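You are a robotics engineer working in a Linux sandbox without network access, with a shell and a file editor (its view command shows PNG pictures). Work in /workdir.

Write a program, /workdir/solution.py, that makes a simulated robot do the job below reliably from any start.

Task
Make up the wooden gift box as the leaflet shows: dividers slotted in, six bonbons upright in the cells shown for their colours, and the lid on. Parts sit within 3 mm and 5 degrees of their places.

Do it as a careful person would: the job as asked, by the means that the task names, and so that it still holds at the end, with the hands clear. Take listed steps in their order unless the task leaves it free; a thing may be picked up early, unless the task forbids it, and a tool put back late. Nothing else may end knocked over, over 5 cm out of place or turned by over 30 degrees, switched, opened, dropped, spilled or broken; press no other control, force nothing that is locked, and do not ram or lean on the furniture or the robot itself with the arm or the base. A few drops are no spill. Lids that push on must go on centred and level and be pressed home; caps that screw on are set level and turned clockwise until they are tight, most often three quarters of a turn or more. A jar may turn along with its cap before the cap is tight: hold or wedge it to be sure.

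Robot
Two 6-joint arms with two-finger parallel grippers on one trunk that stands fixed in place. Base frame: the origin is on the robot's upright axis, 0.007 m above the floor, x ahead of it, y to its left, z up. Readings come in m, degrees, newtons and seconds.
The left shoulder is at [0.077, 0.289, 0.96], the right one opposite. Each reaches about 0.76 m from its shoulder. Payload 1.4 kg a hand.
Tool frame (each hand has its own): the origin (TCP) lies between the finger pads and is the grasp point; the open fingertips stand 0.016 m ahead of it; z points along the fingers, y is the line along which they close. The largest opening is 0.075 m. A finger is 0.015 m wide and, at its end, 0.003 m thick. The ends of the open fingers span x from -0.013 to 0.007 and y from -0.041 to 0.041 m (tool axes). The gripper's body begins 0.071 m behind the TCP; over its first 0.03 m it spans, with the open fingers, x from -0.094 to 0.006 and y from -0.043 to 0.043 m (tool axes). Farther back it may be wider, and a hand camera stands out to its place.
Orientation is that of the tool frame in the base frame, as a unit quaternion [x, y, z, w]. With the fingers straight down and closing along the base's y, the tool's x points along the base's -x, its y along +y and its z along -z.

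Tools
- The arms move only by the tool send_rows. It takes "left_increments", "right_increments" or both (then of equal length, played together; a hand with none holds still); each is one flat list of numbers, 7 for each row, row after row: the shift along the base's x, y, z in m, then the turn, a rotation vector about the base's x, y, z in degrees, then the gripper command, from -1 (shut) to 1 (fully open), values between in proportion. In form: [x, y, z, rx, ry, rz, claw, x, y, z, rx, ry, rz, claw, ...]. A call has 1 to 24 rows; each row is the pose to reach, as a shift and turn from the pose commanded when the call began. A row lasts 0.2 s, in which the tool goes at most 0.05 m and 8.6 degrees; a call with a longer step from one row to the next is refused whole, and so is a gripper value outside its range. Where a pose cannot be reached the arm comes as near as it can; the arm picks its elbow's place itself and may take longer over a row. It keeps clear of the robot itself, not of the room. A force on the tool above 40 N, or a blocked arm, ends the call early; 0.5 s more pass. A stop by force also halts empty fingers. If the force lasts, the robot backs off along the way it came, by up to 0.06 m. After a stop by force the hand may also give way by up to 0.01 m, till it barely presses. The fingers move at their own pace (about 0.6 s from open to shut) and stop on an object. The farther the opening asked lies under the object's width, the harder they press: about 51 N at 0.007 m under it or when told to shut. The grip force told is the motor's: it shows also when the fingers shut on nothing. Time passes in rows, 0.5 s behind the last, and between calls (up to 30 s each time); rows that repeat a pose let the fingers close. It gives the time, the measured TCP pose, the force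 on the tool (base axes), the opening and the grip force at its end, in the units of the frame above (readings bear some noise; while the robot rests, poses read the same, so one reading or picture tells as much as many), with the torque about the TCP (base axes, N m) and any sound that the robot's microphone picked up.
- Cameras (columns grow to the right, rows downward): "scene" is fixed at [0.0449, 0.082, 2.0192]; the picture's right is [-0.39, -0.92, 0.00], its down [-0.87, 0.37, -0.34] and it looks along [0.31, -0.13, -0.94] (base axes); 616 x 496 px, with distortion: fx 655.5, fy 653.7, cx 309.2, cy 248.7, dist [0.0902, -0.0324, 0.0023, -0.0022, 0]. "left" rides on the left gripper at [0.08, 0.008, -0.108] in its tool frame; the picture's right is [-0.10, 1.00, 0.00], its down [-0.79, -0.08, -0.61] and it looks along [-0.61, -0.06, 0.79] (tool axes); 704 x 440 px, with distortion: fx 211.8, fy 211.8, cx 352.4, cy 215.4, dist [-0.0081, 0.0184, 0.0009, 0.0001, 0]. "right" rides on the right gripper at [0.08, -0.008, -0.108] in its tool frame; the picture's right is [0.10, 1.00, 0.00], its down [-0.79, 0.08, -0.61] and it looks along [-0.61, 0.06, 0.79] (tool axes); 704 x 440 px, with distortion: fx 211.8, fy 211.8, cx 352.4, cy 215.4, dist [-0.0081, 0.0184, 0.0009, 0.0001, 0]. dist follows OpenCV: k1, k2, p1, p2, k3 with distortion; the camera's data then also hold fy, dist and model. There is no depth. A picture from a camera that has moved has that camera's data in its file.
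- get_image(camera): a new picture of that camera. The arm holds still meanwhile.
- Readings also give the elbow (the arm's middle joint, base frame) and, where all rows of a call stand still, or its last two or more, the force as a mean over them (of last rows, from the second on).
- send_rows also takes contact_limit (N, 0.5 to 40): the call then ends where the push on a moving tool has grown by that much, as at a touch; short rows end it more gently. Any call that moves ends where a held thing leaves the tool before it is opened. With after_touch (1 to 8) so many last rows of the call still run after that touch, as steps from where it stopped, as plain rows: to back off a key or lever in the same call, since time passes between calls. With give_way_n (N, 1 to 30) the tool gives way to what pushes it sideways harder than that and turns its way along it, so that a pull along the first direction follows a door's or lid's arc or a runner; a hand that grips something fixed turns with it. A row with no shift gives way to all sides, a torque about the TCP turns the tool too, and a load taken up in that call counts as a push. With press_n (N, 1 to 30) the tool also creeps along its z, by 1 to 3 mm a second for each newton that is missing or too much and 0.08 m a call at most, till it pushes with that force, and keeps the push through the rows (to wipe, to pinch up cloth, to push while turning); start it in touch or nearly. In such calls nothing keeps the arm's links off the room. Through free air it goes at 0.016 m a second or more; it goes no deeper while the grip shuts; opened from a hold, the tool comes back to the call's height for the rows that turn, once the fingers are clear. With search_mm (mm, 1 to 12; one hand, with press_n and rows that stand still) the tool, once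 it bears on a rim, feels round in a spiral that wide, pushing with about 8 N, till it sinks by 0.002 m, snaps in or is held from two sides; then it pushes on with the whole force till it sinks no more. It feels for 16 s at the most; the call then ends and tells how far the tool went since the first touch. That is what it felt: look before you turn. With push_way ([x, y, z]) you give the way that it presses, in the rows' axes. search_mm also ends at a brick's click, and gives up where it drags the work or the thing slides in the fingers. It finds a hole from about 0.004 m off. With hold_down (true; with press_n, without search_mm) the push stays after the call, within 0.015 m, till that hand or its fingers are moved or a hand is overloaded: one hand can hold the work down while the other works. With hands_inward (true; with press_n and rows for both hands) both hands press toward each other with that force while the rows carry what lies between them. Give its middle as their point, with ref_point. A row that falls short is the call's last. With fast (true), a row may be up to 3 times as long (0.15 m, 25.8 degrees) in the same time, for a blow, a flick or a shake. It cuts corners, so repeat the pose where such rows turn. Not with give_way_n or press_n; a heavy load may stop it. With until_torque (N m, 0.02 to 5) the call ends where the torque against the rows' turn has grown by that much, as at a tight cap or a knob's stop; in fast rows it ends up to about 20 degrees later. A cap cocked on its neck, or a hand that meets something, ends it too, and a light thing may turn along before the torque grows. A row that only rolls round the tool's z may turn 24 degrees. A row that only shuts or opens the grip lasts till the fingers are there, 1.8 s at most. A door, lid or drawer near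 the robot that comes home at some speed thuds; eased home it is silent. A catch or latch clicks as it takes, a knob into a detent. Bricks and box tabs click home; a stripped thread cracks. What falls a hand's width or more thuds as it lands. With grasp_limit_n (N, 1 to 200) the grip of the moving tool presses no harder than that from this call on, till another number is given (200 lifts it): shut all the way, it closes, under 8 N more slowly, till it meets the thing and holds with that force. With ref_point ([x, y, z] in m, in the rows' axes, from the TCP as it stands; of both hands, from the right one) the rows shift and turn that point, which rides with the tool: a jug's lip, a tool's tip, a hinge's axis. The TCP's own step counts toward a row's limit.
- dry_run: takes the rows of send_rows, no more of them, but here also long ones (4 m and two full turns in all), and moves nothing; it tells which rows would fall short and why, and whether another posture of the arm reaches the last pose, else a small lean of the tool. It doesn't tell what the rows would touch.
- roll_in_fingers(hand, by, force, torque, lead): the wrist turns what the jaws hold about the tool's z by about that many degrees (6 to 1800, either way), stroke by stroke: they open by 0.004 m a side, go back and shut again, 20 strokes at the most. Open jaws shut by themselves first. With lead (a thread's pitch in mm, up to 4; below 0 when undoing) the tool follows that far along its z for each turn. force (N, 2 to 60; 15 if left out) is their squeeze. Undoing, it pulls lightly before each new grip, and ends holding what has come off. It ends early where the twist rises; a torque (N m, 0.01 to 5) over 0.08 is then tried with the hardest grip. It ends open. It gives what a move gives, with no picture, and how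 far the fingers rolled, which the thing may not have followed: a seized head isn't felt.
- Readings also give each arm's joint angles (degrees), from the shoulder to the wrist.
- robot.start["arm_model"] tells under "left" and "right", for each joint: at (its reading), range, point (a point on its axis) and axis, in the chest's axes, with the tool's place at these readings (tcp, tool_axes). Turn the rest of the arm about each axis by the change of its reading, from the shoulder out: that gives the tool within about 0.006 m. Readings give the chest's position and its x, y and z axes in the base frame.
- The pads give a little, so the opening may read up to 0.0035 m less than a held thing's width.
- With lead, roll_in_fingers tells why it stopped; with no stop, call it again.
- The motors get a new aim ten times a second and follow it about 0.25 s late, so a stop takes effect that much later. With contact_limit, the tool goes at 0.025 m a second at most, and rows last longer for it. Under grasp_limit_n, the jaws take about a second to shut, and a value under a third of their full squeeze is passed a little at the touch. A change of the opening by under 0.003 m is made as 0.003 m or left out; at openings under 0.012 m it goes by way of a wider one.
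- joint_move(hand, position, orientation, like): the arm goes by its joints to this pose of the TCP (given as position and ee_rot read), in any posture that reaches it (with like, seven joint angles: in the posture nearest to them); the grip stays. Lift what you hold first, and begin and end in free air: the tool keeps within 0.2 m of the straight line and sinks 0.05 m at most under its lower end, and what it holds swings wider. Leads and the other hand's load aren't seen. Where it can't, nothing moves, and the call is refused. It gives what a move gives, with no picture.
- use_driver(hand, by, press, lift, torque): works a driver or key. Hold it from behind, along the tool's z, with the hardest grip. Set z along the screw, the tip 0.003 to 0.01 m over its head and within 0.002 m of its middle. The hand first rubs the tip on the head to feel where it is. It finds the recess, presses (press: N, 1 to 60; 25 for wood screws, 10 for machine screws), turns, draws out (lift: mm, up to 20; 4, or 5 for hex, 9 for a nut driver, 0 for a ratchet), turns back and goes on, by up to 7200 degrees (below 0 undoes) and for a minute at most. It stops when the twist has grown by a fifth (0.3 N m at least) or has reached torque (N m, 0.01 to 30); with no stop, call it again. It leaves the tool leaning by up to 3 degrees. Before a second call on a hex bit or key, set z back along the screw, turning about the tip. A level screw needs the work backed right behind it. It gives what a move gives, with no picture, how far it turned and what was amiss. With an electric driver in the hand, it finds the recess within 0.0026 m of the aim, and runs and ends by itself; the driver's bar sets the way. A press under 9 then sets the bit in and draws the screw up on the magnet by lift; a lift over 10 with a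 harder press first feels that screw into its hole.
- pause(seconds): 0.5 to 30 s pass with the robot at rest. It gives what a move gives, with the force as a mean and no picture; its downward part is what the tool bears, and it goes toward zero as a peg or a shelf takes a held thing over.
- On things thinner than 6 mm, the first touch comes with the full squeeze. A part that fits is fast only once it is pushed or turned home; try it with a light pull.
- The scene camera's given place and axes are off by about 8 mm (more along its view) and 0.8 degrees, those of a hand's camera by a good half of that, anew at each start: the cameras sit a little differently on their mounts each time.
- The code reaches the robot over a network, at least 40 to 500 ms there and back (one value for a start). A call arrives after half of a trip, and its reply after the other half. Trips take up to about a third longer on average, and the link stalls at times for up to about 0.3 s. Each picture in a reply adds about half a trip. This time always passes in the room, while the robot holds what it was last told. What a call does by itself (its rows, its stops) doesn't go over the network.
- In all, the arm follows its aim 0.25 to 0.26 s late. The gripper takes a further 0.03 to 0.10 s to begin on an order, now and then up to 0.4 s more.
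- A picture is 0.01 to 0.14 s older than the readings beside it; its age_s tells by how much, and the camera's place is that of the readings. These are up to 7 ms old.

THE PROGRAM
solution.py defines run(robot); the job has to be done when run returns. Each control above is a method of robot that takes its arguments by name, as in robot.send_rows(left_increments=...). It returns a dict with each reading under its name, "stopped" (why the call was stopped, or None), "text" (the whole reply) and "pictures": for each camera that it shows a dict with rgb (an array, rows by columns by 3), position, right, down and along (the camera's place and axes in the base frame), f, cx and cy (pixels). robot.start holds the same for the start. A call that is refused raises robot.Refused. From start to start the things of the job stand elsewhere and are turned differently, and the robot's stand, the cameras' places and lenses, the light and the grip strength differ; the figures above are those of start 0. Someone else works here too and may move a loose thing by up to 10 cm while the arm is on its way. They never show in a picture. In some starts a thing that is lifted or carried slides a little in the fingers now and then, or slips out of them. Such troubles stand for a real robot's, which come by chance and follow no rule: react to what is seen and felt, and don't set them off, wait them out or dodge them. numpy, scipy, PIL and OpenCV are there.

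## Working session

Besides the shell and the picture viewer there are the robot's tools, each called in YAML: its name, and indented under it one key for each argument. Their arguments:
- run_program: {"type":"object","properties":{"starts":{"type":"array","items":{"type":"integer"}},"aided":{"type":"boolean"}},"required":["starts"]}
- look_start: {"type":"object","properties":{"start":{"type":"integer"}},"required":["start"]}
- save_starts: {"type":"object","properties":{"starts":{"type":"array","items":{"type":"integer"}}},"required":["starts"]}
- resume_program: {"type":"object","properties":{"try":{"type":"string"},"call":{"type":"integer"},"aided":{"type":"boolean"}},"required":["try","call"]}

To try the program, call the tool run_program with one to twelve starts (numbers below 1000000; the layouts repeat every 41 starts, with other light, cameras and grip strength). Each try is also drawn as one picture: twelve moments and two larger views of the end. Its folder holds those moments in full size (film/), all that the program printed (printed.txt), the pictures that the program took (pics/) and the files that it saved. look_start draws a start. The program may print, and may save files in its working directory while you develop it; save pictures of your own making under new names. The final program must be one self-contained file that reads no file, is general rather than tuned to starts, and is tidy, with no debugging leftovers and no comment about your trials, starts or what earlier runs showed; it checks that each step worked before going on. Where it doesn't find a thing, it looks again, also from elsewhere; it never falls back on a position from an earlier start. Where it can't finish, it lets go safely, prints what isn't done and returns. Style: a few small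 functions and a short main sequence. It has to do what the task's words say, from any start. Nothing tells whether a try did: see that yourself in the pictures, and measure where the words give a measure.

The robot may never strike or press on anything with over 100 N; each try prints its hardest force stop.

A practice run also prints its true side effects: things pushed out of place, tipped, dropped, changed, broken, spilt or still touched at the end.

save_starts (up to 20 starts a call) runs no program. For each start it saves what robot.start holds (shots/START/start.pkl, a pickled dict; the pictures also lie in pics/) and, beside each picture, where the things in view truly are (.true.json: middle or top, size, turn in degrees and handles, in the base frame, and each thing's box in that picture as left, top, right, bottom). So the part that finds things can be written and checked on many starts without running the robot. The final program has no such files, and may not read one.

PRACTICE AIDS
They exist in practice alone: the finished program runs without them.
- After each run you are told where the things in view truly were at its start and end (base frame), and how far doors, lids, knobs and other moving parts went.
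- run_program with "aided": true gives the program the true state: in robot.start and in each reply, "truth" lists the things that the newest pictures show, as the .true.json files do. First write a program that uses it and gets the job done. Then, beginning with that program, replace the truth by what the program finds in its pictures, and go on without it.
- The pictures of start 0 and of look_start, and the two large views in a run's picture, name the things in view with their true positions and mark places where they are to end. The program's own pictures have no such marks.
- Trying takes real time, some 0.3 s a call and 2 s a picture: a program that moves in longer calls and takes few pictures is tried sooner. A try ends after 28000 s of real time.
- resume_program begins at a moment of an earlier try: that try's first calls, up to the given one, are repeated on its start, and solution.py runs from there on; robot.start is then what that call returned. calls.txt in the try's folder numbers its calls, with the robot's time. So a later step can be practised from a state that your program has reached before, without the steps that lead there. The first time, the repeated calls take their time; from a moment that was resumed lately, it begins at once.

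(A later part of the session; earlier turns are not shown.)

```bash
cd /workdir && cat src/g_steps.py src/h_main.py
```

```text
# ---------------------------------------------------------------------------------- handling

ROUGHLY = (2.5, 2.5, 3, 3, 3, 3)
CLOSELY = (1.5, 1.3, 1.5, 2, 2, 1.5)
EXACTLY = (0.9, 0.9, 1.8, 2, 1.5, 0.8)


# How far a thing may be found to have shifted and turned in the fingers.
PLAY = {"box": (0.15, 0.2, 1, 0.5, 2, 0.5), "divider": (1.5, 0.2, 0.01, 0.5, 0.01, 0.5),
        "lid": (0.15, 0.2, 1, 0.5, 2, 0.5), "bonbon": (0.15, 0.2, 1, 0.01, 0.01, 0.01)}


def check_grasp(hand, view):
    """See that the thing is still in the fingers, and note if it has slid in them."""
    thing, before = hand.held, hand.tool @ hand.grasp
    if not hand.is_gripping():
        raise Trouble(f"the {thing.name} is not in the hand")
    with suppress(Trouble):
        frame, quality = fit(view, thing.shape, before, PLAY[thing.kind], pivot=hand.hold.spot)
        points, pixels, _ = view.project(thing.shape, frame)
        if quality > 0.55 and norm(view.pixels(before, points) - pixels, axis=1).max() > 1:
            hand.grasp = inv(hand.tool) @ frame
    if thing.kind == "divider" and abs((inv(before) @ hand.tool @ hand.grasp)[0, 3]) > 1.2:
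        raise Trouble(f"the {thing.name} has slid in the fingers")


def observe(bench, hand, goal):
    """Look at the goal, and at what the hand brings to the box."""
    view, before = hand.look(), goal.pose
    if not bench.find(bench.unobstructed(view, hand), goal) or norm(offsets_of(inv(before) @ goal.pose)) > 25:
        raise Trouble(f"the {goal.name} is not where it was")
    if hand.held and goal is bench.box:
        check_grasp(hand, bench.inside(view, hand.held, hand.tool @ hand.grasp))
    return view


def steer(bench, hand, goal, offset, tolerance):
    """Bring what the hand holds, or is about to hold, to this offset from the goal."""
    for lenience in (1, 1, 1.2, 1.4, 1.7, 2, 2):
        hand.settle(goal.pose @ offset @ inv(hand.grasp))
        observe(bench, hand, goal)
        error = offsets_of(inv(goal.pose @ offset) @ hand.tool @ hand.grasp)
        if (abs(error) / tolerance).max() < lenience:
            return
        if error[2] > 5.5:
            break
    raise Trouble(f"the hand does not come into line with the {goal.name}")


def lead(bench, hand, *offsets, step=5, sway=0):
    """Take the held part through these offsets from the box."""
    hand.glide(*[bench.box.pose @ offset @ inv(hand.grasp) for offset in offsets], step=step, sway=sway)


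def sink(bench, hand, *offsets, **manner):
    """Lead the held part down through these offsets, and see that nothing has held it up."""
    lead(bench, hand, *offsets, **manner)
    view = observe(bench, hand, bench.box)
    height = (inv(bench.box.pose) @ hand.tool @ hand.grasp)[2, 3]
    if height > max(offsets[-1][2, 3] + 4, hand.held.seat[2, 3] + 2.5):
        raise Trouble(f"the {hand.held.name} is caught")
    return view


def pick(bench, thing, plan):
    """Take hold of the thing as planned and lift it a little."""
    hand, hold, boxed = plan.hand, plan.hold, thing.home is bench.box
    hand.hold, hand.grasp = hold, inv(hold.tool)
    above = shift(z=36 if boxed else 24) @ plan.facing @ hold.tool
    hand.spread = hold.width + (16 if not boxed else 2 if thing.round else 8)
    hand.grip(hand.spread)
    bench.go(hand, thing.pose @ above)
    observe(bench, hand, thing)
    hand.glide(thing.pose @ above)
    steer(bench, hand, thing, shift(z=14 * boxed) @ plan.facing, EXACTLY if boxed else CLOSELY)
    if boxed:
        hand.glide(thing.pose @ plan.facing @ hold.tool, step=3)
        observe(bench, hand, thing)
    hand.close_on(thing)
    if not hand.is_gripping():
        hand.grip(hand.opening + 3)
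        raise Trouble(f"the fingers have missed the {thing.name}")
    error = offsets_of(inv(hand.tool @ hand.grasp @ hold.spot) @ thing.pose @ plan.facing @ hold.spot)
    hand.grasp = hand.grasp @ hold.spot @ displaced(error * [1, 0, 1, 0, 1, 0]) @ inv(hold.spot)
    hand.held, hand.taken_at = thing, hand.tool
    thing.place(thing.pose)
    bench.shape_rack()
    hand.glide(shift(z=16) @ hand.tool, step=6)


def release(hand, opening):
    """Open the fingers this wide, and see that they have come off the thing."""
    for _ in range(3):
        if hand.opening < hand.hold.width + 1.1:
            hand.grip(max(opening, hand.opening + 2), GENTLY if hand.held.round else 200)
    hand.held = None


def let_go(hand):
    release(hand, hand.spread)
    hand.glide(shift(z=45) @ hand.tool)


def comes_free(bench, hand):
    """Draw the hand up out of the box, and go down again if the box has come along."""
    low = hand.tool
    hand.glide(shift(z=45) @ low)
    if bench.find(bench.unobstructed(hand.look(), hand), bench.box):
        return True
    hand.glide(low, step=5)
    return False


def slanted(seat, corner, inward, height, rise=0):
    """A pose over the seat in which one corner hangs lower than the next ones, by this rise."""
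    sides = np.sign([*corner, 0])
    x, y = (np.degrees(rise / 2 / reach) if reach else 0 for reach in corner)
    return seat @ pose(height * UP - inward * sides) @ turn(-y, x, about=(*corner, 0))


def square_up(bench, hand):
    """Stand the held divider on top of the rack, which straightens it, and see how it is held."""
    rack, shape, spot = bench.rack, hand.held.shape, hand.hold.spot
    locate(bench, rack)
    stand = max((shift(-26, 0, RACK_TOP) @ turn(z=angle) @ shift(x=-spot[0, 3]) for angle in (90, -90)),
                key=lambda stand: slack(hand.side, rack.pose @ stand @ hand.hold.tool))
    hand.grasp = inv(hand.hold.tool)
    bench.go(hand, rack.pose @ shift(z=25) @ stand @ hand.hold.tool)
    steer(bench, hand, rack, shift(z=20) @ stand, ROUGHLY)
    hand.glide(rack.pose @ stand @ hand.hold.tool, step=4)
    hand.press(16)
    observe(bench, hand, rack)
    frame = levelled(inv(rack.pose) @ hand.tool @ inv(hand.hold.tool))
    frame = rack.pose @ shift(z=RACK_TOP - frame[2, 3]) @ frame
    view, slips = hand.look(), np.arange(-15, 15, 0.5)
    wood = sample(view.colour("slat"), view.pixels(frame, grid(slips + shape.blocks[0, 0, 0], [0], [0])))
    frame = frame @ shift(x=slips[np.cumsum(wood).argmin()])
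    hand.grasp = inv(hand.tool) @ fit(view, shape, frame, (2, 0.3, 0.1, 0.5, 0.1, 0.5), (3, 2, 1.5))[0]


def notch_shift(view, frame):
    """How far from its place the long divider's near notch is seen, as a dark line across it."""
    shifts = np.arange(-8, 4.1, 0.25)
    light = sample(view.tones[..., 0], view.pixels(frame, grid(shifts - CELL_X / 2, [0], [SLAT - 1.2])))
    return shifts[np.argmin(light - blurred(light, 10).ravel())]


def insert_long(bench, hand, seat):
    """Dip one end into its groove and draw it to the groove's back, so that the other end fits."""
    at = partial(slanted, shift(z=RIM - FLOOR) @ seat, (-LONG, 0))
    steer(bench, hand, bench.box, at(1.4, 4, 10), EXACTLY)
    sink(bench, hand, at(1.4, -3.5, 10), at(-3, -4, 10), step=1, sway=1)
    view = sink(bench, hand, at(-2.5, -14, 10), step=0.7, sway=1.2)
    if abs(notch_shift(view, hand.tool @ hand.grasp)) > 2.2:
        raise Trouble("the long divider has turned in the fingers")
    sink(bench, hand, at(0, -17), shift(z=-2.5) @ seat, step=2.5)
    let_go(hand)


def insert_short(bench, hand, seat):
    """Slip the divider between the walls end first, then set its notch over the long one's."""
    at = partial(slanted, shift(z=RIM - FLOOR) @ seat, (-SHORT, 0))
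    steer(bench, hand, bench.box, at(5, 5, 12), ROUGHLY)
    sink(bench, hand, at(5, -6, 12), at(-2, -6, 12), at(-4, -8), step=3)
    steer(bench, hand, bench.box, shift(z=SLAT + 4) @ seat, (2, 0.9, 2.5, 2, 2, 1))
    sink(bench, hand, shift(z=10) @ seat, step=1.2, sway=1.2)
    sink(bench, hand, shift(z=-2.5) @ seat, step=3)
    let_go(hand)


def leaning(seat):
    """A bonbon's seat, leaning off the wall at its side so that the fingers have room to open."""
    wall = np.sign(round(seat[:2, 3] @ seat[:2, 1]))
    return seat @ shift(y=0.4 * wall) @ turn(x=4 * wall)


def insert_bonbon(bench, hand, seat):
    """Lower the bonbon into the middle of its cell."""
    bonbon, seat = hand.held, leaning(seat)
    steer(bench, hand, bench.box, shift(z=22) @ seat, (2.5, 1.3, 3, 3, 3, 3))
    steer(bench, hand, bench.box, shift(z=2.5) @ seat, (0.6, 0.7, 1.6, 3, 3, 3))
    release(hand, hand.hold.width + 2)
    if not comes_free(bench, hand):
        hand.close_on(bonbon)
        hand.held = bonbon
        raise Trouble("the box has come up with the fingers")


def insert_lid(bench, hand, seat):
    """Dip one corner of the lid's plug into the box, draw it into the corner, and press it home."""
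    at = partial(slanted, shift(z=PLUG) @ seat, (-64, -43))
    steer(bench, hand, bench.box, at(3.5, 4, 9), CLOSELY)
    lead(bench, hand, at(3.5, -4, 9), at(-2, -4.5, 9), at(-4, -6.5), step=2.5)
    hand.press(20)
    let_go(hand)


# ------------------------------------------------------------------------------------- steps

def free_places(bench, *movable):
    """Places for the box or its lid once these things are moved, and how tight each one is."""
    spots = patches(bench.table)

    def cells(frames, points):
        return (moved(frames, points) - spots[0, 0])[..., 1::-1] / PATCH

    for thing in movable:
        bench.bare |= (abs(moved(inv(thing.pose), spots)[..., :2]) < (82, 60)).all(-1) & (bench.top > 0)
    free = np.uint8(bench.bare)
    for thing in [bench.box, bench.rack] + bench.parts:
        if (thing.home or thing) not in movable:
            cv2.fillConvexPoly(free, cv2.convexHull(np.int32(cells(thing.pose, thing.shape.points).round())), 0)
    room = PATCH * cv2.distanceTransform(free, cv2.DIST_L2, 5)
    middles = spots[::2, ::2][room[::2, ::2] > 55]
    places = np.concatenate([pose(middles) @ turn(z=angle) for angle in range(0, 360, 15)])
    gaps = sample(room, cells(places, dots(ring(72, 50, 0)))).min(1)
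    return places[gaps > 14], np.maximum(35 - gaps[gaps > 14], 0) / 4


def filling_costs(bench, places):
    return sum(least_costs(bench.hands, part, places @ part.seat) * (0.3 if part.round else 1)
               for part in bench.parts if not part.done)


def best_place(bench, *movable):
    """The free place at which the box is filled most easily, and what that costs."""
    places, costs = free_places(bench, *movable)
    carrying = least_costs(bench.hands, bench.box, places)
    costs += filling_costs(bench, places) + np.where(carrying < 100, 3 + carrying / 10, np.inf)
    costs += norm((places - bench.box.pose)[:, :2, 3], axis=1) / 200
    return min(zip(costs, places), key=lambda choice: choice[0], default=(np.inf, None))


def carry(bench, thing, place):
    """Set the box or the lid down at another place on the table."""
    locate(bench, thing)
    plan = best_plan(bench.hands, thing, place)
    hand = plan.hand
    if not hand.held:
        pick(bench, thing, plan)
        hand.grasp = hand.grasp @ inv(plan.facing)
        hand.hold = plan.hold._replace(spot=plan.facing @ plan.hold.spot, tool=plan.facing @ plan.hold.tool)
    place = place @ best_plan(bench.hands, thing, place).way
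    bench.go(hand, shift(z=14) @ place @ inv(hand.grasp))
    check_grasp(hand, hand.look())
    hand.glide(shift(z=-1) @ place @ inv(hand.grasp), step=3)
    thing.place(place)
    let_go(hand)
    observe(bench, hand, thing)


def make_room(bench):
    """Set the box where the hands can fill it; on a crowded table the lid makes way for it."""
    box, lid = bench.box, bench.parts[-1]
    for thing in [box] + bench.parts:
        locate(bench, thing)
    staying = filling_costs(bench, np.array([box.pose]))[0]
    moving, place = best_place(bench, box)
    swapping, lid_place = best_place(bench, box, lid)
    if swapping + 10 < min(staying, moving):
        places, costs = free_places(bench, lid)
        costs += least_costs(bench.hands, lid, places) + 100 * (norm((places - lid_place)[:, :2, 3], axis=1) < 185)
        if costs.min(initial=100) < 100:
            persist(carry, bench, lid, places[costs.argmin()])
            moving, place = best_place(bench, box)
    if moving < staying:
        persist(carry, bench, box, place)


def look_into(bench, hand, cell):
    """Look at a place in the box from as nearly straight above as this arm or the other allows."""
    tilts, yaws = grid(range(0, 41, 5), range(0, 360, 15)).T
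    tools = np.array([cell @ turn(z=yaw) @ turn(y=-tilt) for tilt, yaw in zip(tilts, yaws)])
    tools = tools @ DOWN @ shift(-50, 0, -72)
    off_picture = (inv(tools) @ bench.box.pose)[:, 0, 3]
    costs = {one: strain(one, tools) + tilts / 10 + off_picture / 60 + (one is not hand) for one in bench.hands}
    hand = min(costs, key=lambda one: costs[one].min())
    bench.go(hand, tools[costs[hand].argmin()])
    return observe(bench, hand, bench.box)


def check_divider(bench, divider, hand, seat):
    """How far a divider is seen to be askew; its top is lighter and redder than what lies beside it."""
    box, angles = bench.box, np.arange(-16, 16.1, 0.5)
    view = look_into(bench, hand, box.pose @ seat)
    points = grid(np.linspace(-0.9, 0.9, 40) * divider.shape.blocks[0, 1, 0], [0, -3.2, 3.2], [SLAT])
    pixels = view.pixels(box.pose @ seat @ [turn(z=angle) for angle in angles], points)
    glow = (sample(view.tones, pixels) @ [0.5, 1, 0]).reshape(len(angles), -1, 3)
    ridge = np.clip(glow @ [1, -0.5, -0.5], -0.3, 0.3).mean(1)
    if ridge.max() < 0.04:
        return None
    divider.place(box.pose @ seat @ turn(z=angles[ridge.argmax()] / 2), box)
    return 0.6 * abs(angles[ridge.argmax()])


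def check_bonbon(bench, bonbon, hand, seat):
    """How far from the middle of its cell a bonbon is seen to stand."""
    box, shape = bench.box, bonbon.shape
    view = look_into(bench, hand, box.pose @ seat)
    view = bench.inside(view, bonbon, box.pose @ seat)
    frame, _ = best_match(view, shape, [box.pose @ seat], (3, 3, 3, 0.01, 0.01, 0.01))
    if frame is None:
        return None
    spot, eye = (inv(box.pose @ seat) @ frame)[:3, 3], view.eye(frame) - 15 * UP
    x, y, _ = spot - eye * spot[2] / eye[2]
    if abs(y) > abs(x):     # if it has to be taken again, then from the sides where there is room
        seat, x, y = seat @ turn(z=90), y, -x
    bonbon.place(box.pose @ leaning(seat) @ shift(x, np.clip(y, -0.7, 0.7)), box)
    return np.hypot(x, y)


def check_lid(bench, lid, hand, seat):
    """How far the lid is seen to stand proud or to slope."""
    seat = bench.box.pose @ seat
    bench.go(hand, shift(z=45) @ seat @ hand.hold.tool)
    frame, _ = best_match(hand.look(), LID, [seat], (3, 3, 3, 2, 2, 2))
    if frame is None:
        return None
    lid.place(frame)
    return max((inv(seat) @ frame)[2, 3], lean(inv(seat) @ frame))


def misfit(bench, part):
    """How far a part that has been put in is seen to be from its seat, in mm or degrees."""
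    locate(bench, bench.box)
    error = part.check(bench, part, part.plan.hand, part.seat @ part.plan.way)
    if error is None:
        part.place(bench.box.pose @ part.seat)
        part.lost = True
    return np.inf if part.lost else error


def put_in(bench, part):
    """Fetch the part, unless a hand holds it already, set it into its seat and check it there."""
    locate(bench, bench.box)
    locate(bench, part)
    if least_costs(bench.hands, part, [bench.box.pose @ part.seat]) >= 100:
        make_room(bench)
    plan = best_plan(bench.hands, part, bench.box.pose @ part.seat)
    hand, seat = plan.hand, part.seat @ plan.way
    if not hand.held:
        pick(bench, part, plan)
    elif part.kind == "divider":
        square_up(bench, hand)
    bench.go(hand, bench.box.pose @ shift(z=RIM + 14 - seat[2, 3]) @ seat @ inv(hand.grasp))
    observe(bench, hand, bench.box)
    part.insert(bench, hand, seat)
    part.plan = plan


def back_off(bench):
    """Lift the hands clear of everything, and note if one has lost what it held."""
    for hand in bench.hands:
        with suppress(Trouble):
            part, spot = hand.held, (inv(bench.box.pose) @ hand.tool @ hand.grasp)[:3, 3]
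            if part in bench.parts and (abs(spot) < (72, 50, RIM)).all() and not comes_free(bench, hand):
                release(hand, hand.hold.width + 2)
                raise Impossible(f"the {part.name} is stuck in the box")
            if hand.tool[2, 3] < bench.table + 75:
                hand.glide(shift(z=bench.table + 80 - hand.tool[2, 3]) @ hand.tool, step=6)
        if hand.held:
            hand.close_on(hand.held)
            if not hand.is_gripping():
                hand.held.lost, hand.held = True, None


def persist(step, bench, *arguments):
    """Do the step, backing off and trying again when it goes wrong."""
    for _ in range(8):
        try:
            return step(bench, *arguments)
        except (Trouble, bench.robot.Refused) as trouble:
            print("Trying again:", trouble)
            back_off(bench)
    raise Impossible("a step went wrong too often")


def install(bench, part):
    """Put the part in, and again until it is seen to sit well; tells whether it had to be handled."""
    for tries, allowed in enumerate((2.5, 2.1, 2.3, 2.5, 2.7, 2.9)):
        if tries:
            persist(put_in, bench, part)
        part.done = part.plan is not None and persist(misfit, bench, part) < allowed
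        if part.done:
            return tries > 0
    raise Impossible(f"the {part.name} will not sit in its place")


def stand_clear(bench):
    """Set down what a hand may still hold where it came from, and take both hands away."""
    for hand in bench.hands:
        with suppress(Trouble, bench.robot.Refused):
            if hand.held:
                bench.go(hand, shift(z=10) @ hand.taken_at)
                hand.press(5)
                let_go(hand)
            hand.travel(station(hand, PARKED), bench.table + 110)


# --------------------------------------------------------------------------------------- job

def leaflet():
    """The parts in the order and at the places that the leaflet shows."""
    tilts = range(10, 41, 5)
    parts = [Thing("long divider", divider_shape(LONG),
                   holds((0, 0, 8.5), 0, 3, 18, range(-10, 41, 5)), shift(z=FLOOR), insert_long, check_divider)]
    grips = [hold for tilt in range(0, 41, 5) for hold in holds((11 + tilt / 7, 0, 8.5), 0, 3, 20, [tilt])]
    parts += [Thing("short divider", divider_shape(SHORT), grips, shift(x, 0, FLOOR) @ turn(z=90), insert_short, check_divider)
              for x in (-CELL_X / 2, CELL_X / 2)]
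    for y, row in ((CELL_Y, ("green", "brown", "pink")), (-CELL_Y, ("orange", "white", "purple"))):
        parts += [Thing(colour + " bonbon", Dome(colour), holds((0, 0, 10), 0, 28.4, 18, tilts),
                        shift(x, y, FLOOR), insert_bonbon, check_bonbon)
                  for x, colour in zip((CELL_X, 0, -CELL_X), row)]
    grips = holds((0, 0, 16), 0, 13.2, 20, tilts) + holds((0, 0, 16), 90, 47.2, 20, range(10, 46, 5), cost=1)
    return parts + [Thing("lid", LID, grips, shift(z=RIM - PLUG), insert_lid, check_lid)]


def run(robot):
    bench = Bench(robot, leaflet())
    try:
        persist(survey, bench)
        make_room(bench)
        *contents, lid = bench.parts
        for _ in range(4):      # each round also checks that the last one nudged nothing
            if not any([install(bench, part) for part in contents]):
                break
        install(bench, lid)
    except Impossible as reason:
        print(f"Stopping, as {reason}. Not in place:", ", ".join(p.name for p in bench.parts if not p.done))
    stand_clear(bench)
```

```bash
cd /workdir && cat src/e_things.py src/f_bench.py; cat dev/x1.py; cat dev/tail.py; cat dev/mk.sh
```

```text
# ------------------------------------------------------------------------------------ things

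Hold = namedtuple("Hold", "spot tool width cost")
Plan = namedtuple("Plan", "hand facing hold way")


class Thing:
    """A thing of the job: where it was last seen, how to hold it, and its seat in the box."""

    def __init__(self, name, shape, holds=(), seat=None, insert=None, check=None):
        self.name, self.shape, self.holds, self.seat = name, shape, holds, seat
        self.insert, self.check = insert, check
        self.kind = name.split()[-1]
        self.round = self.kind == "bonbon"
        self.home, self.offset = None, np.eye(4)    # what it stands in, and its pose there
        self.lost, self.done, self.plan = True, False, None

    @property
    def pose(self):
        return self.home.pose @ self.offset if self.home else self.offset

    def place(self, frame, home=None):
        self.home, self.offset, self.lost = home, inv(home.pose) @ frame if home else frame, False


def holds(place, yaw, width, best_tilt, tilts, cost=0):
    return [Hold(pose(place) @ shift(z=4) @ turn(z=yaw), hand_pose(*place, yaw, tilt), width,
                 cost + ((tilt - best_tilt) / 10) ** 2) for tilt in tilts]


def strain(hand, tools):
    """A cost that grows as these poses, and the way down to them, near the arm's limits."""
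    room = np.minimum(slack(hand.side, tools), slack(hand.side, shift(z=45) @ tools))
    return np.where(room > 0, np.maximum(1 - room / 20, 0) ** 2 * 2, np.inf)


def crowding(thing, hold, way):
    """A cost for fingers in a cell that would lean on its wall or open against a short divider."""
    if not thing.round:
        return 0
    return np.inf if lean(hold.tool @ DOWN) > 26 and thing.seat[:2, 3] @ way[:2, 0] < -1 else 5 * abs(way[0, 1])


def plans(hands, thing, seats):
    """All ways to take the thing to these seats, each with its costs."""
    facings = [turn(z=angle) for angle in range(0, 360, 15 if thing.round and not thing.home else 180)]
    in_hand = [(hand, hand.hold) for hand in hands if hand.held is thing]
    for hand, hold in in_hand or product([hand for hand in hands if not hand.held], thing.holds):
        tools = thing.pose @ facings @ hold.tool
        costs = strain(hand, tools) + hold.cost + [abs(heading(tool)) / 200 for tool in tools]
        cost = 0 if in_hand else costs.min()
        for way in [turn(z=angle) for angle in range(0, 360, 90 if thing.round else 180)]:
            if cost < np.inf:
                tools = seats @ way @ hold.tool
                yield (cost + crowding(thing, hold, way) + strain(hand, tools) - slack(hand.side, tools) / 500,
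                       Plan(hand, facings[costs.argmin()], hold, way))


def best_plan(hands, thing, seat):
    cost, plan = min(plans(hands, thing, seat), key=lambda way: way[0], default=(np.inf, None))
    if cost == np.inf:
        raise Impossible(f"no hand can take the {thing.name} to its place")
    return plan


def least_costs(hands, thing, seats):
    return np.min([np.full(len(seats), 100.0)] + [cost for cost, _ in plans(hands, thing, seats)], 0)


# ------------------------------------------------------------------------------ the work place

# Where the left hand looks over the table from (x, y, z, yaw, tilt); the right one mirrors them.
LOOKOUTS = [(320, 300, 930, -30, 5), (400, 200, 890, 25, 15), (440, 60, 890, -15, 20),
            (320, 40, 920, -45, 5), (290, 130, 920, 5, 0)]
PARKED = (300, 420, 930, 0, 5)
RESTING = (20, 20, 3, 0.7, 0.7, 10)


class Bench:
    """The hands, and what is known of the table and the things on it."""

    def __init__(self, robot, parts):
        self.hands = [Hand(robot, "left", 1), Hand(robot, "right", -1)]
        self.robot, self.parts, self.table = robot, parts, 740.0
        self.top = self.bare = None     # maps of the table's top, and of where nothing stands on it
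        self.box = Thing("box", BOX, [hold for y in (-46.9, 46.9)
                                      for hold in holds((0, y, RIM - 12), 0, 7, 20, range(0, 46, 5))])
        self.rack = Thing("rack", None)
        for divider, slot in zip(parts, RACK_SLOTS):
            divider.place(slot, self.rack)
        self.shape_rack()

    def shape_rack(self):
        self.rack.shape = rack_shape([(p.shape, p.offset) for p in self.parts if p.home is self.rack])

    def go(self, hand, target):
        """Take the hand to the target above everything on the table, with the other one aside."""
        for other in self.hands:
            if other is not hand and norm((other.tool - station(other, PARKED))[:3, 3]) > 40:
                other.travel(station(other, PARKED), self.table + 110)
        hand.travel(target, self.table + (90 if hand.held is self.box else 76))

    def find(self, view, thing):
        """Note where the view shows the thing; tells whether it does."""
        if thing.home:
            if self.find(view, thing.home) and thing.home is self.rack:
                frame, _ = fit(view, thing.shape, thing.pose, (2, 0.3, 0.1, 6, 0.1, 0.3))
                thing.offset = thing.offset @ shift(x=(inv(thing.pose) @ frame)[0, 3])
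            return not thing.home.lost
        guesses = [] if thing.lost else [levelled(thing.pose)]
        frame, quality = best_match(view, thing.shape, guesses, RESTING)
        if quality < 0.8:
            guesses += sweep(view, thing.shape, self.table, self.top)
            frame, quality = best_match(view, thing.shape, guesses, RESTING)
        expected = quality > 0 and not thing.lost and norm((frame - thing.pose)[:3, 3]) < 25
        thing.lost = quality < (0.6 if expected else 0.8)
        if not thing.lost:
            turned = heading(inv(frame) @ thing.pose)
            symmetry = 1 if thing.round else 360 if thing is self.rack else 180
            thing.place(frame @ turn(z=symmetry * round(turned / symmetry)))
        return not thing.lost

    def green(self, view):
        """The map of where the view shows the bare table top."""
        return sample(view.colour("table"), view.pixels(np.eye(4), patches(self.table))) > 0.3

    def unobstructed(self, view, hand):
        """The hand's view, less what it holds and the near side of the table behind the robot's stand."""
        if hand.held:
            frame = hand.tool @ hand.grasp
            view = view.without(frame, hand.held.shape.hulls(view.eye(frame)))
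        if view.camera[0, 3] < 200:
            near = patches(self.table)[(self.green(view).sum(1) > 5).argmax(), 0, 0]
            view = view.without(shift(near, view.camera[1, 3], self.table),
                                [grid([-120, 0], range(-150, 151, 50), [0])])
        return view

    def inside(self, view, thing, frame):
        """The view of a thing at this pose in the box, less what stands before it."""
        eye, spot = view.eye(self.box.pose), (inv(self.box.pose) @ frame)[:3, 3]
        walls = [] if thing.shape is LID else list(BOX.blocks[:4])
        hulls = []
        if thing.round:
            walls += [moved(part.seat, part.shape.blocks[0]) for part in self.parts[:3] if part.done]
            hulls += [moved(part.offset, part.shape.points) for part in self.parts if part.round
                      and part.home and norm(eye - part.offset[:3, 3]) < norm(eye - spot) - 10]
        for wall in walls:
            axis, middle = np.ptp(wall, axis=0).argmin(), wall.mean(0)
            if ((eye - middle) * np.sign(middle - spot))[axis] > -4:
                hulls.append(grid(*wall.T))
        return view.without(self.box.pose, hulls)


def station(hand, values):
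    return hand_pose(*np.multiply(values, [1, hand.side, 1, hand.side, 1]))


def calibrate(bench, sightings):
    """Find the joints' errors that make all views agree, with things level and on one table."""
    hands, things, readings, seen = map(np.array, zip(*sightings))
    flat = np.array([not thing.round for thing in things])

    def places(errors):
        frames = readings @ seen
        for hand, own in zip(bench.hands, errors.reshape(2, 6)):
            mine = hands == hand
            frames[mine] = skewing(hand.side, readings, own)[mine] @ frames[mine]
        return frames

    def disagreement(errors):
        frames = places(errors)
        apart = [frames[things == thing, :3, 3] - np.median(frames[things == thing, :3, 3], 0)
                 for thing in dict.fromkeys(things)]
        return np.r_[np.vstack(apart).ravel() / 2.5, np.degrees(frames[flat, :2, 2]).ravel() / 0.7,
                     (frames[flat, 2, 3] - np.median(frames[flat, 2, 3])) / 2,
                     errors / np.tile([1, 1.5, 1.5, 3, 3, 3], 2)]

    errors = least_squares(disagreement, np.zeros(12), loss="soft_l1").x
    for hand, own in zip(bench.hands, errors.reshape(2, 6)):
        hand.errors = own
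    frames = places(errors)
    bench.table = np.median(frames[flat, 2, 3])
    rays = (frames - readings @ [hand.mount for hand in hands])[:, :3, 3]
    frames[~flat, :3, 3] += (rays * (bench.table + DISH - frames[:, 2:3, 3]) / rays[:, 2:])[~flat]
    for thing in dict.fromkeys(things):
        own = frames[things == thing]
        thing.place(levelled(min(own, key=lambda frame: norm(own - frame, axis=(1, 2)).sum())))


def map_table(bench, views):
    """Note where the views show the table's top to be bare, and how far it extends."""
    bench.bare = np.any([bench.green(view) for view in views], 0)
    outlines, _ = cv2.findContours(np.uint8(bench.bare), cv2.RETR_EXTERNAL, cv2.CHAIN_APPROX_SIMPLE)
    bench.top = cv2.fillConvexPoly(np.zeros(bench.bare.shape, np.uint8),
                                   cv2.convexHull(max(outlines, key=cv2.contourArea)), 1)


def survey(bench):
    """Look over the table with both hands: find the things, the bare top and the arms' errors."""
    shots, sightings = [], []
    for hand in bench.hands:
        for lookout in LOOKOUTS:
            bench.go(hand, station(hand, lookout))
            shots.append((hand, hand.look().picture, hand.reading))
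        pictures = [picture for owner, picture, _ in shots if owner is hand]
        hand.mount, hand.cast = find_mount(pictures, hand.mount, hand.opening), table_tone(pictures)
    map_table(bench, [Hand.view(*shot) for shot in shots])
    for hand, picture, reading in shots:
        view = hand.view(picture, reading)
        for thing in [bench.box, bench.rack] + [part for part in bench.parts if not part.home]:
            freedom = (20, 20, 12, 0.1, 0.1, 0.1) if thing.round else (20, 20, 12, 4, 4, 10)
            guesses = sweep(view, thing.shape, bench.table, bench.top)
            frame, quality = best_match(view, thing.shape, guesses, freedom)
            if quality > (0.85 if thing.round else 0.75):
                sightings.append((hand, thing, reading, hand.mount @ inv(view.camera) @ frame))
    if not any(sighting[1] is bench.box for sighting in sightings):
        raise Trouble("the box is nowhere to be seen")
    calibrate(bench, sightings)
    map_table(bench, [Hand.view(*shot) for shot in shots])


def locate(bench, thing):
    """If the thing is not where it was last seen, look for it from one lookout after another."""
    thing = thing.home or thing
    for hand in sorted(bench.hands, key=lambda hand: norm((hand.tool - thing.pose)[:3, 3])):
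        for lookout in LOOKOUTS[::-1]:
            if thing.lost and not hand.held:
                bench.go(hand, station(hand, lookout))
                bench.find(hand.look(), thing)
    if thing.lost:
        raise Impossible(f"the {thing.name} is nowhere to be seen")


def run(robot):
    bench = Bench(robot, leaflet())
    persist(survey, bench)
    for name, sets in (('purple', [(28.6, 200, 44), (28.2, 200, 33), (28.2, 200, 44)]), ('green', [(27.8, 200, 33), (27.8, 200, 44), (27.4, 200, 33)])):
        part = [p for p in bench.parts if name in p.name][0]
        plan = best_plan(bench.hands, part, part.pose)
        hand = plan.hand; hand.hold, hand.grasp = plan.hold, inv(plan.hold.tool); _Q['facing'] = plan.facing
        hand.grip(44)
        bench.go(hand, part.pose @ shift(z=24) @ plan.facing @ plan.hold.tool)
        bench.find(hand.look(), part)
        steer(bench, hand, part, plan.facing, (2, 2, 2, 3, 3, 3))
        for claw, limit, wide in sets:
            o = []
            for i in range(5):
                hand.grip(wide, 200)
                hand.grip(claw, limit); o.append('%.1f/%.1f' % (hand.opening, hand.squeeze))
            low = hand.tool
            try: hand.glide(shift(z=12) @ low, shift(z=2) @ low, shift(z=12) @ low, step=14)
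            except Trouble: o.append('LEFT')
            hand.look(); t = _true(name, part.pose)
            print('EXP', claw, limit, wide, *o, '-> %.1f/%.1f' % (hand.opening, hand.squeeze), t['centre'][2], t['tilt'])
            hand.glide(low, step=4); hand.grip(44, 3)
        hand.glide(shift(z=45) @ hand.tool)


# ---- development only
import pickle as _pk, traceback as _tb, time as _time
np.set_printoptions(precision=1, suppress=True, linewidth=200)
REPLAY = False; _print = print; _out = []
def print(*a):
    _out.append(' '.join(str(x) for x in a))
    if REPLAY: _print(_out[-1])
    else: open('out.txt', 'a').write(_out[-1] + '\n')
class _Rec:
    def __init__(s, r): s.r = r; s.start = r.start; s.Refused = r.Refused; s.log = []; s.n = 0; s.truth = {}; s.t = 0
    def _do(s, name, kw):
        o = getattr(s.r, name)(**kw); s.n += 1
        c = dict(o)
        if c.get('pictures'): c['pictures'] = {k: {a: b for a, b in p.items() if a != 'rgb'} for k, p in c['pictures'].items()}
        s.log.append((name, kw, c)); s.t = o.get('t', s.t)
        if name == 'get_image': s.truth = o.get('truth', [])
        else:
            s.last = o; t = o['text']
            if o['stopped'] or 'reach' in t or 'sound' in t or 'heard' in t or 'thud' in t or 'click' in t: print('   #%d TEXT' % s.n, [l for l in t.split('\n') if not l.startswith(('left_', 'right_', 'chest', 't:'))])
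        return o
    def send_rows(s, **kw): return s._do('send_rows', kw)
    def get_image(s, **kw): return s._do('get_image', kw)
    def pause(s, **kw): return s._do('pause', kw)
_run = run
def run(robot):
    global REC
    REC = _Rec(robot); t0 = _time.process_time()
    try: _run(REC)
    except Exception: print(_tb.format_exc())
    print('END calls', REC.n, 'pics', sum(l[0] == 'get_image' for l in REC.log), 't', REC.t, 'cpu %.0f' % (_time.process_time() - t0))
    _print('\n'.join(l[-160:] for l in _out if l[:1] != ' ')[-120:])
    if not REPLAY: _pk.dump((robot.start, REC.log), open('log.pkl', 'wb'))
def _tp(t): return pose(np.array(t['centre']) * 1e3) @ turn(z=t['yaw'])
def _true(name, near):
    c = [t for t in REC.truth if name in t['name'] and (name != 'box' or t['name'] == 'wooden gift box')]
    return min(c, key=lambda t: norm(_tp(t)[:3, 3] - near[:3, 3])) if c else None
def _wrap(name, before=None, after=None):
    if name not in globals(): return
    f = globals()[name]
    def g(*a, **k):
        if before: before(*a, **k)
        r = f(*a, **k)
        if after: after(r, *a, **k)
        return r
    globals()[name] = g
_Q = {}
def _inbox(bench, thing, frame, seat=None):
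    b, p = _true('box', bench.box.pose), _true(thing.name, frame)
    if not (b and p): return ''
    B = _tp(b) @ shift(z=-20); B = B @ turn(z=180 * round(heading(inv(B) @ bench.box.pose) / 180))
    h = 12.5 if thing.round else 14 if thing.name == 'lid' else 9
    return 'T%s %s' % (moved(inv(B @ (_Q['seat'] if seat is None else seat)), [_tp(p)[:3, 3]])[0] - [0, 0, h], p['tilt'])
def _obs(r, bench, hand, goal, *a, **k):
    f = hand.tool @ hand.grasp
    q = lambda t: '%.2f' % max([x[1] for x in _Q.get(id(t.shape), [(0, 0)])])
    F = np.array(REC.last[hand.name + '_wrist_force']).round().astype(int)
    if hand.held and goal is bench.box:
        print('  #%d' % REC.n, offsets_of(inv(goal.pose @ _Q['seat']) @ f), _inbox(bench, hand.held, f), 'q', q(goal), q(hand.held), 'slid', offsets_of(inv(hand.hold.spot) @ hand.hold.tool @ hand.grasp @ hand.hold.spot)[[0, 2, 4]], 'F%d' % F[2], 'w%.1f' % hand.opening)
    else: print('  #%d' % REC.n, goal.name, offsets_of(inv(goal.pose @ _Q['facing']) @ f), 'q', q(goal), 'F', F, 'z %.1f' % (goal.pose[2, 3] - bench.table))
def _pick(bench, thing, plan):
    _Q.update(facing=plan.facing, hold=plan.hold.tool, seat=plan.way if thing.seat is None else thing.seat @ plan.way)
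    print(' PICK #%d' % REC.n, thing.name, plan.hand.name, 'at', thing.pose[:3, 3], 'tilt %.0f yaw %.0f' % (180 - lean(plan.hold.tool), heading(thing.pose @ plan.facing @ plan.hold.tool)), 'to yaw %.0f' % heading(bench.box.pose @ _Q['seat'] @ plan.hold.tool))
def _fit(r, view, shape, *a, **k):
    if _Q.get('view') is not view.picture:
        for key in [key for key in _Q if isinstance(key, int)]: del _Q[key]
    _Q['view'] = view.picture; _Q.setdefault(id(shape), []).append(r)
    if REPLAY and (not KEEP or view.picture['n'] in KEEP): FITS.setdefault(view.picture['n'], [view]).append((shape, *r))
FITS = {}; KEEP = set()
_wrap('observe', after=_obs); _wrap('pick', before=_pick); _wrap('fit', after=_fit)
_wrap('carry', before=lambda b, t, p: print(' CARRY', t.name, offsets_of(t.pose)[[0, 1, 5]].astype(int), offsets_of(p)[[0, 1, 5]].astype(int)))
_wrap('survey', after=lambda r, b, *a: print(' SURVEY #%d table %.1f' % (REC.n, b.table), [h.errors for h in b.hands], 'missing', [p.name for p in b.parts if p.lost]))
def _bp(plan, hands, thing, seat): _Q.update(seat=plan.way if thing.seat is None else thing.seat @ plan.way)
_wrap('best_plan', after=_bp); _wrap('back_off', before=lambda *a: print(' BACK #%d' % REC.n))
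def _seat(r, b, p):
    S = p.seat @ p.plan.way; f, q = max(_Q.get(id(p.shape), [(p.pose, 0)]), key=lambda x: x[1])
    print(' SEAT #%d' % REC.n, p.name, '%.1f' % r, offsets_of(inv(b.box.pose @ S) @ f)[:2 if p.round else 6], _inbox(b, p, p.pose, S), '%.2f' % q)
_wrap('misfit', after=_seat)
_wrap('square_up', after=lambda r, b, h: print(' SQUARED #%d' % REC.n, offsets_of(h.hold.tool @ h.grasp)))
cd /workdir; cat src/*.py $1 dev/tail.py > solution.py; python3 -c "import solution"
```

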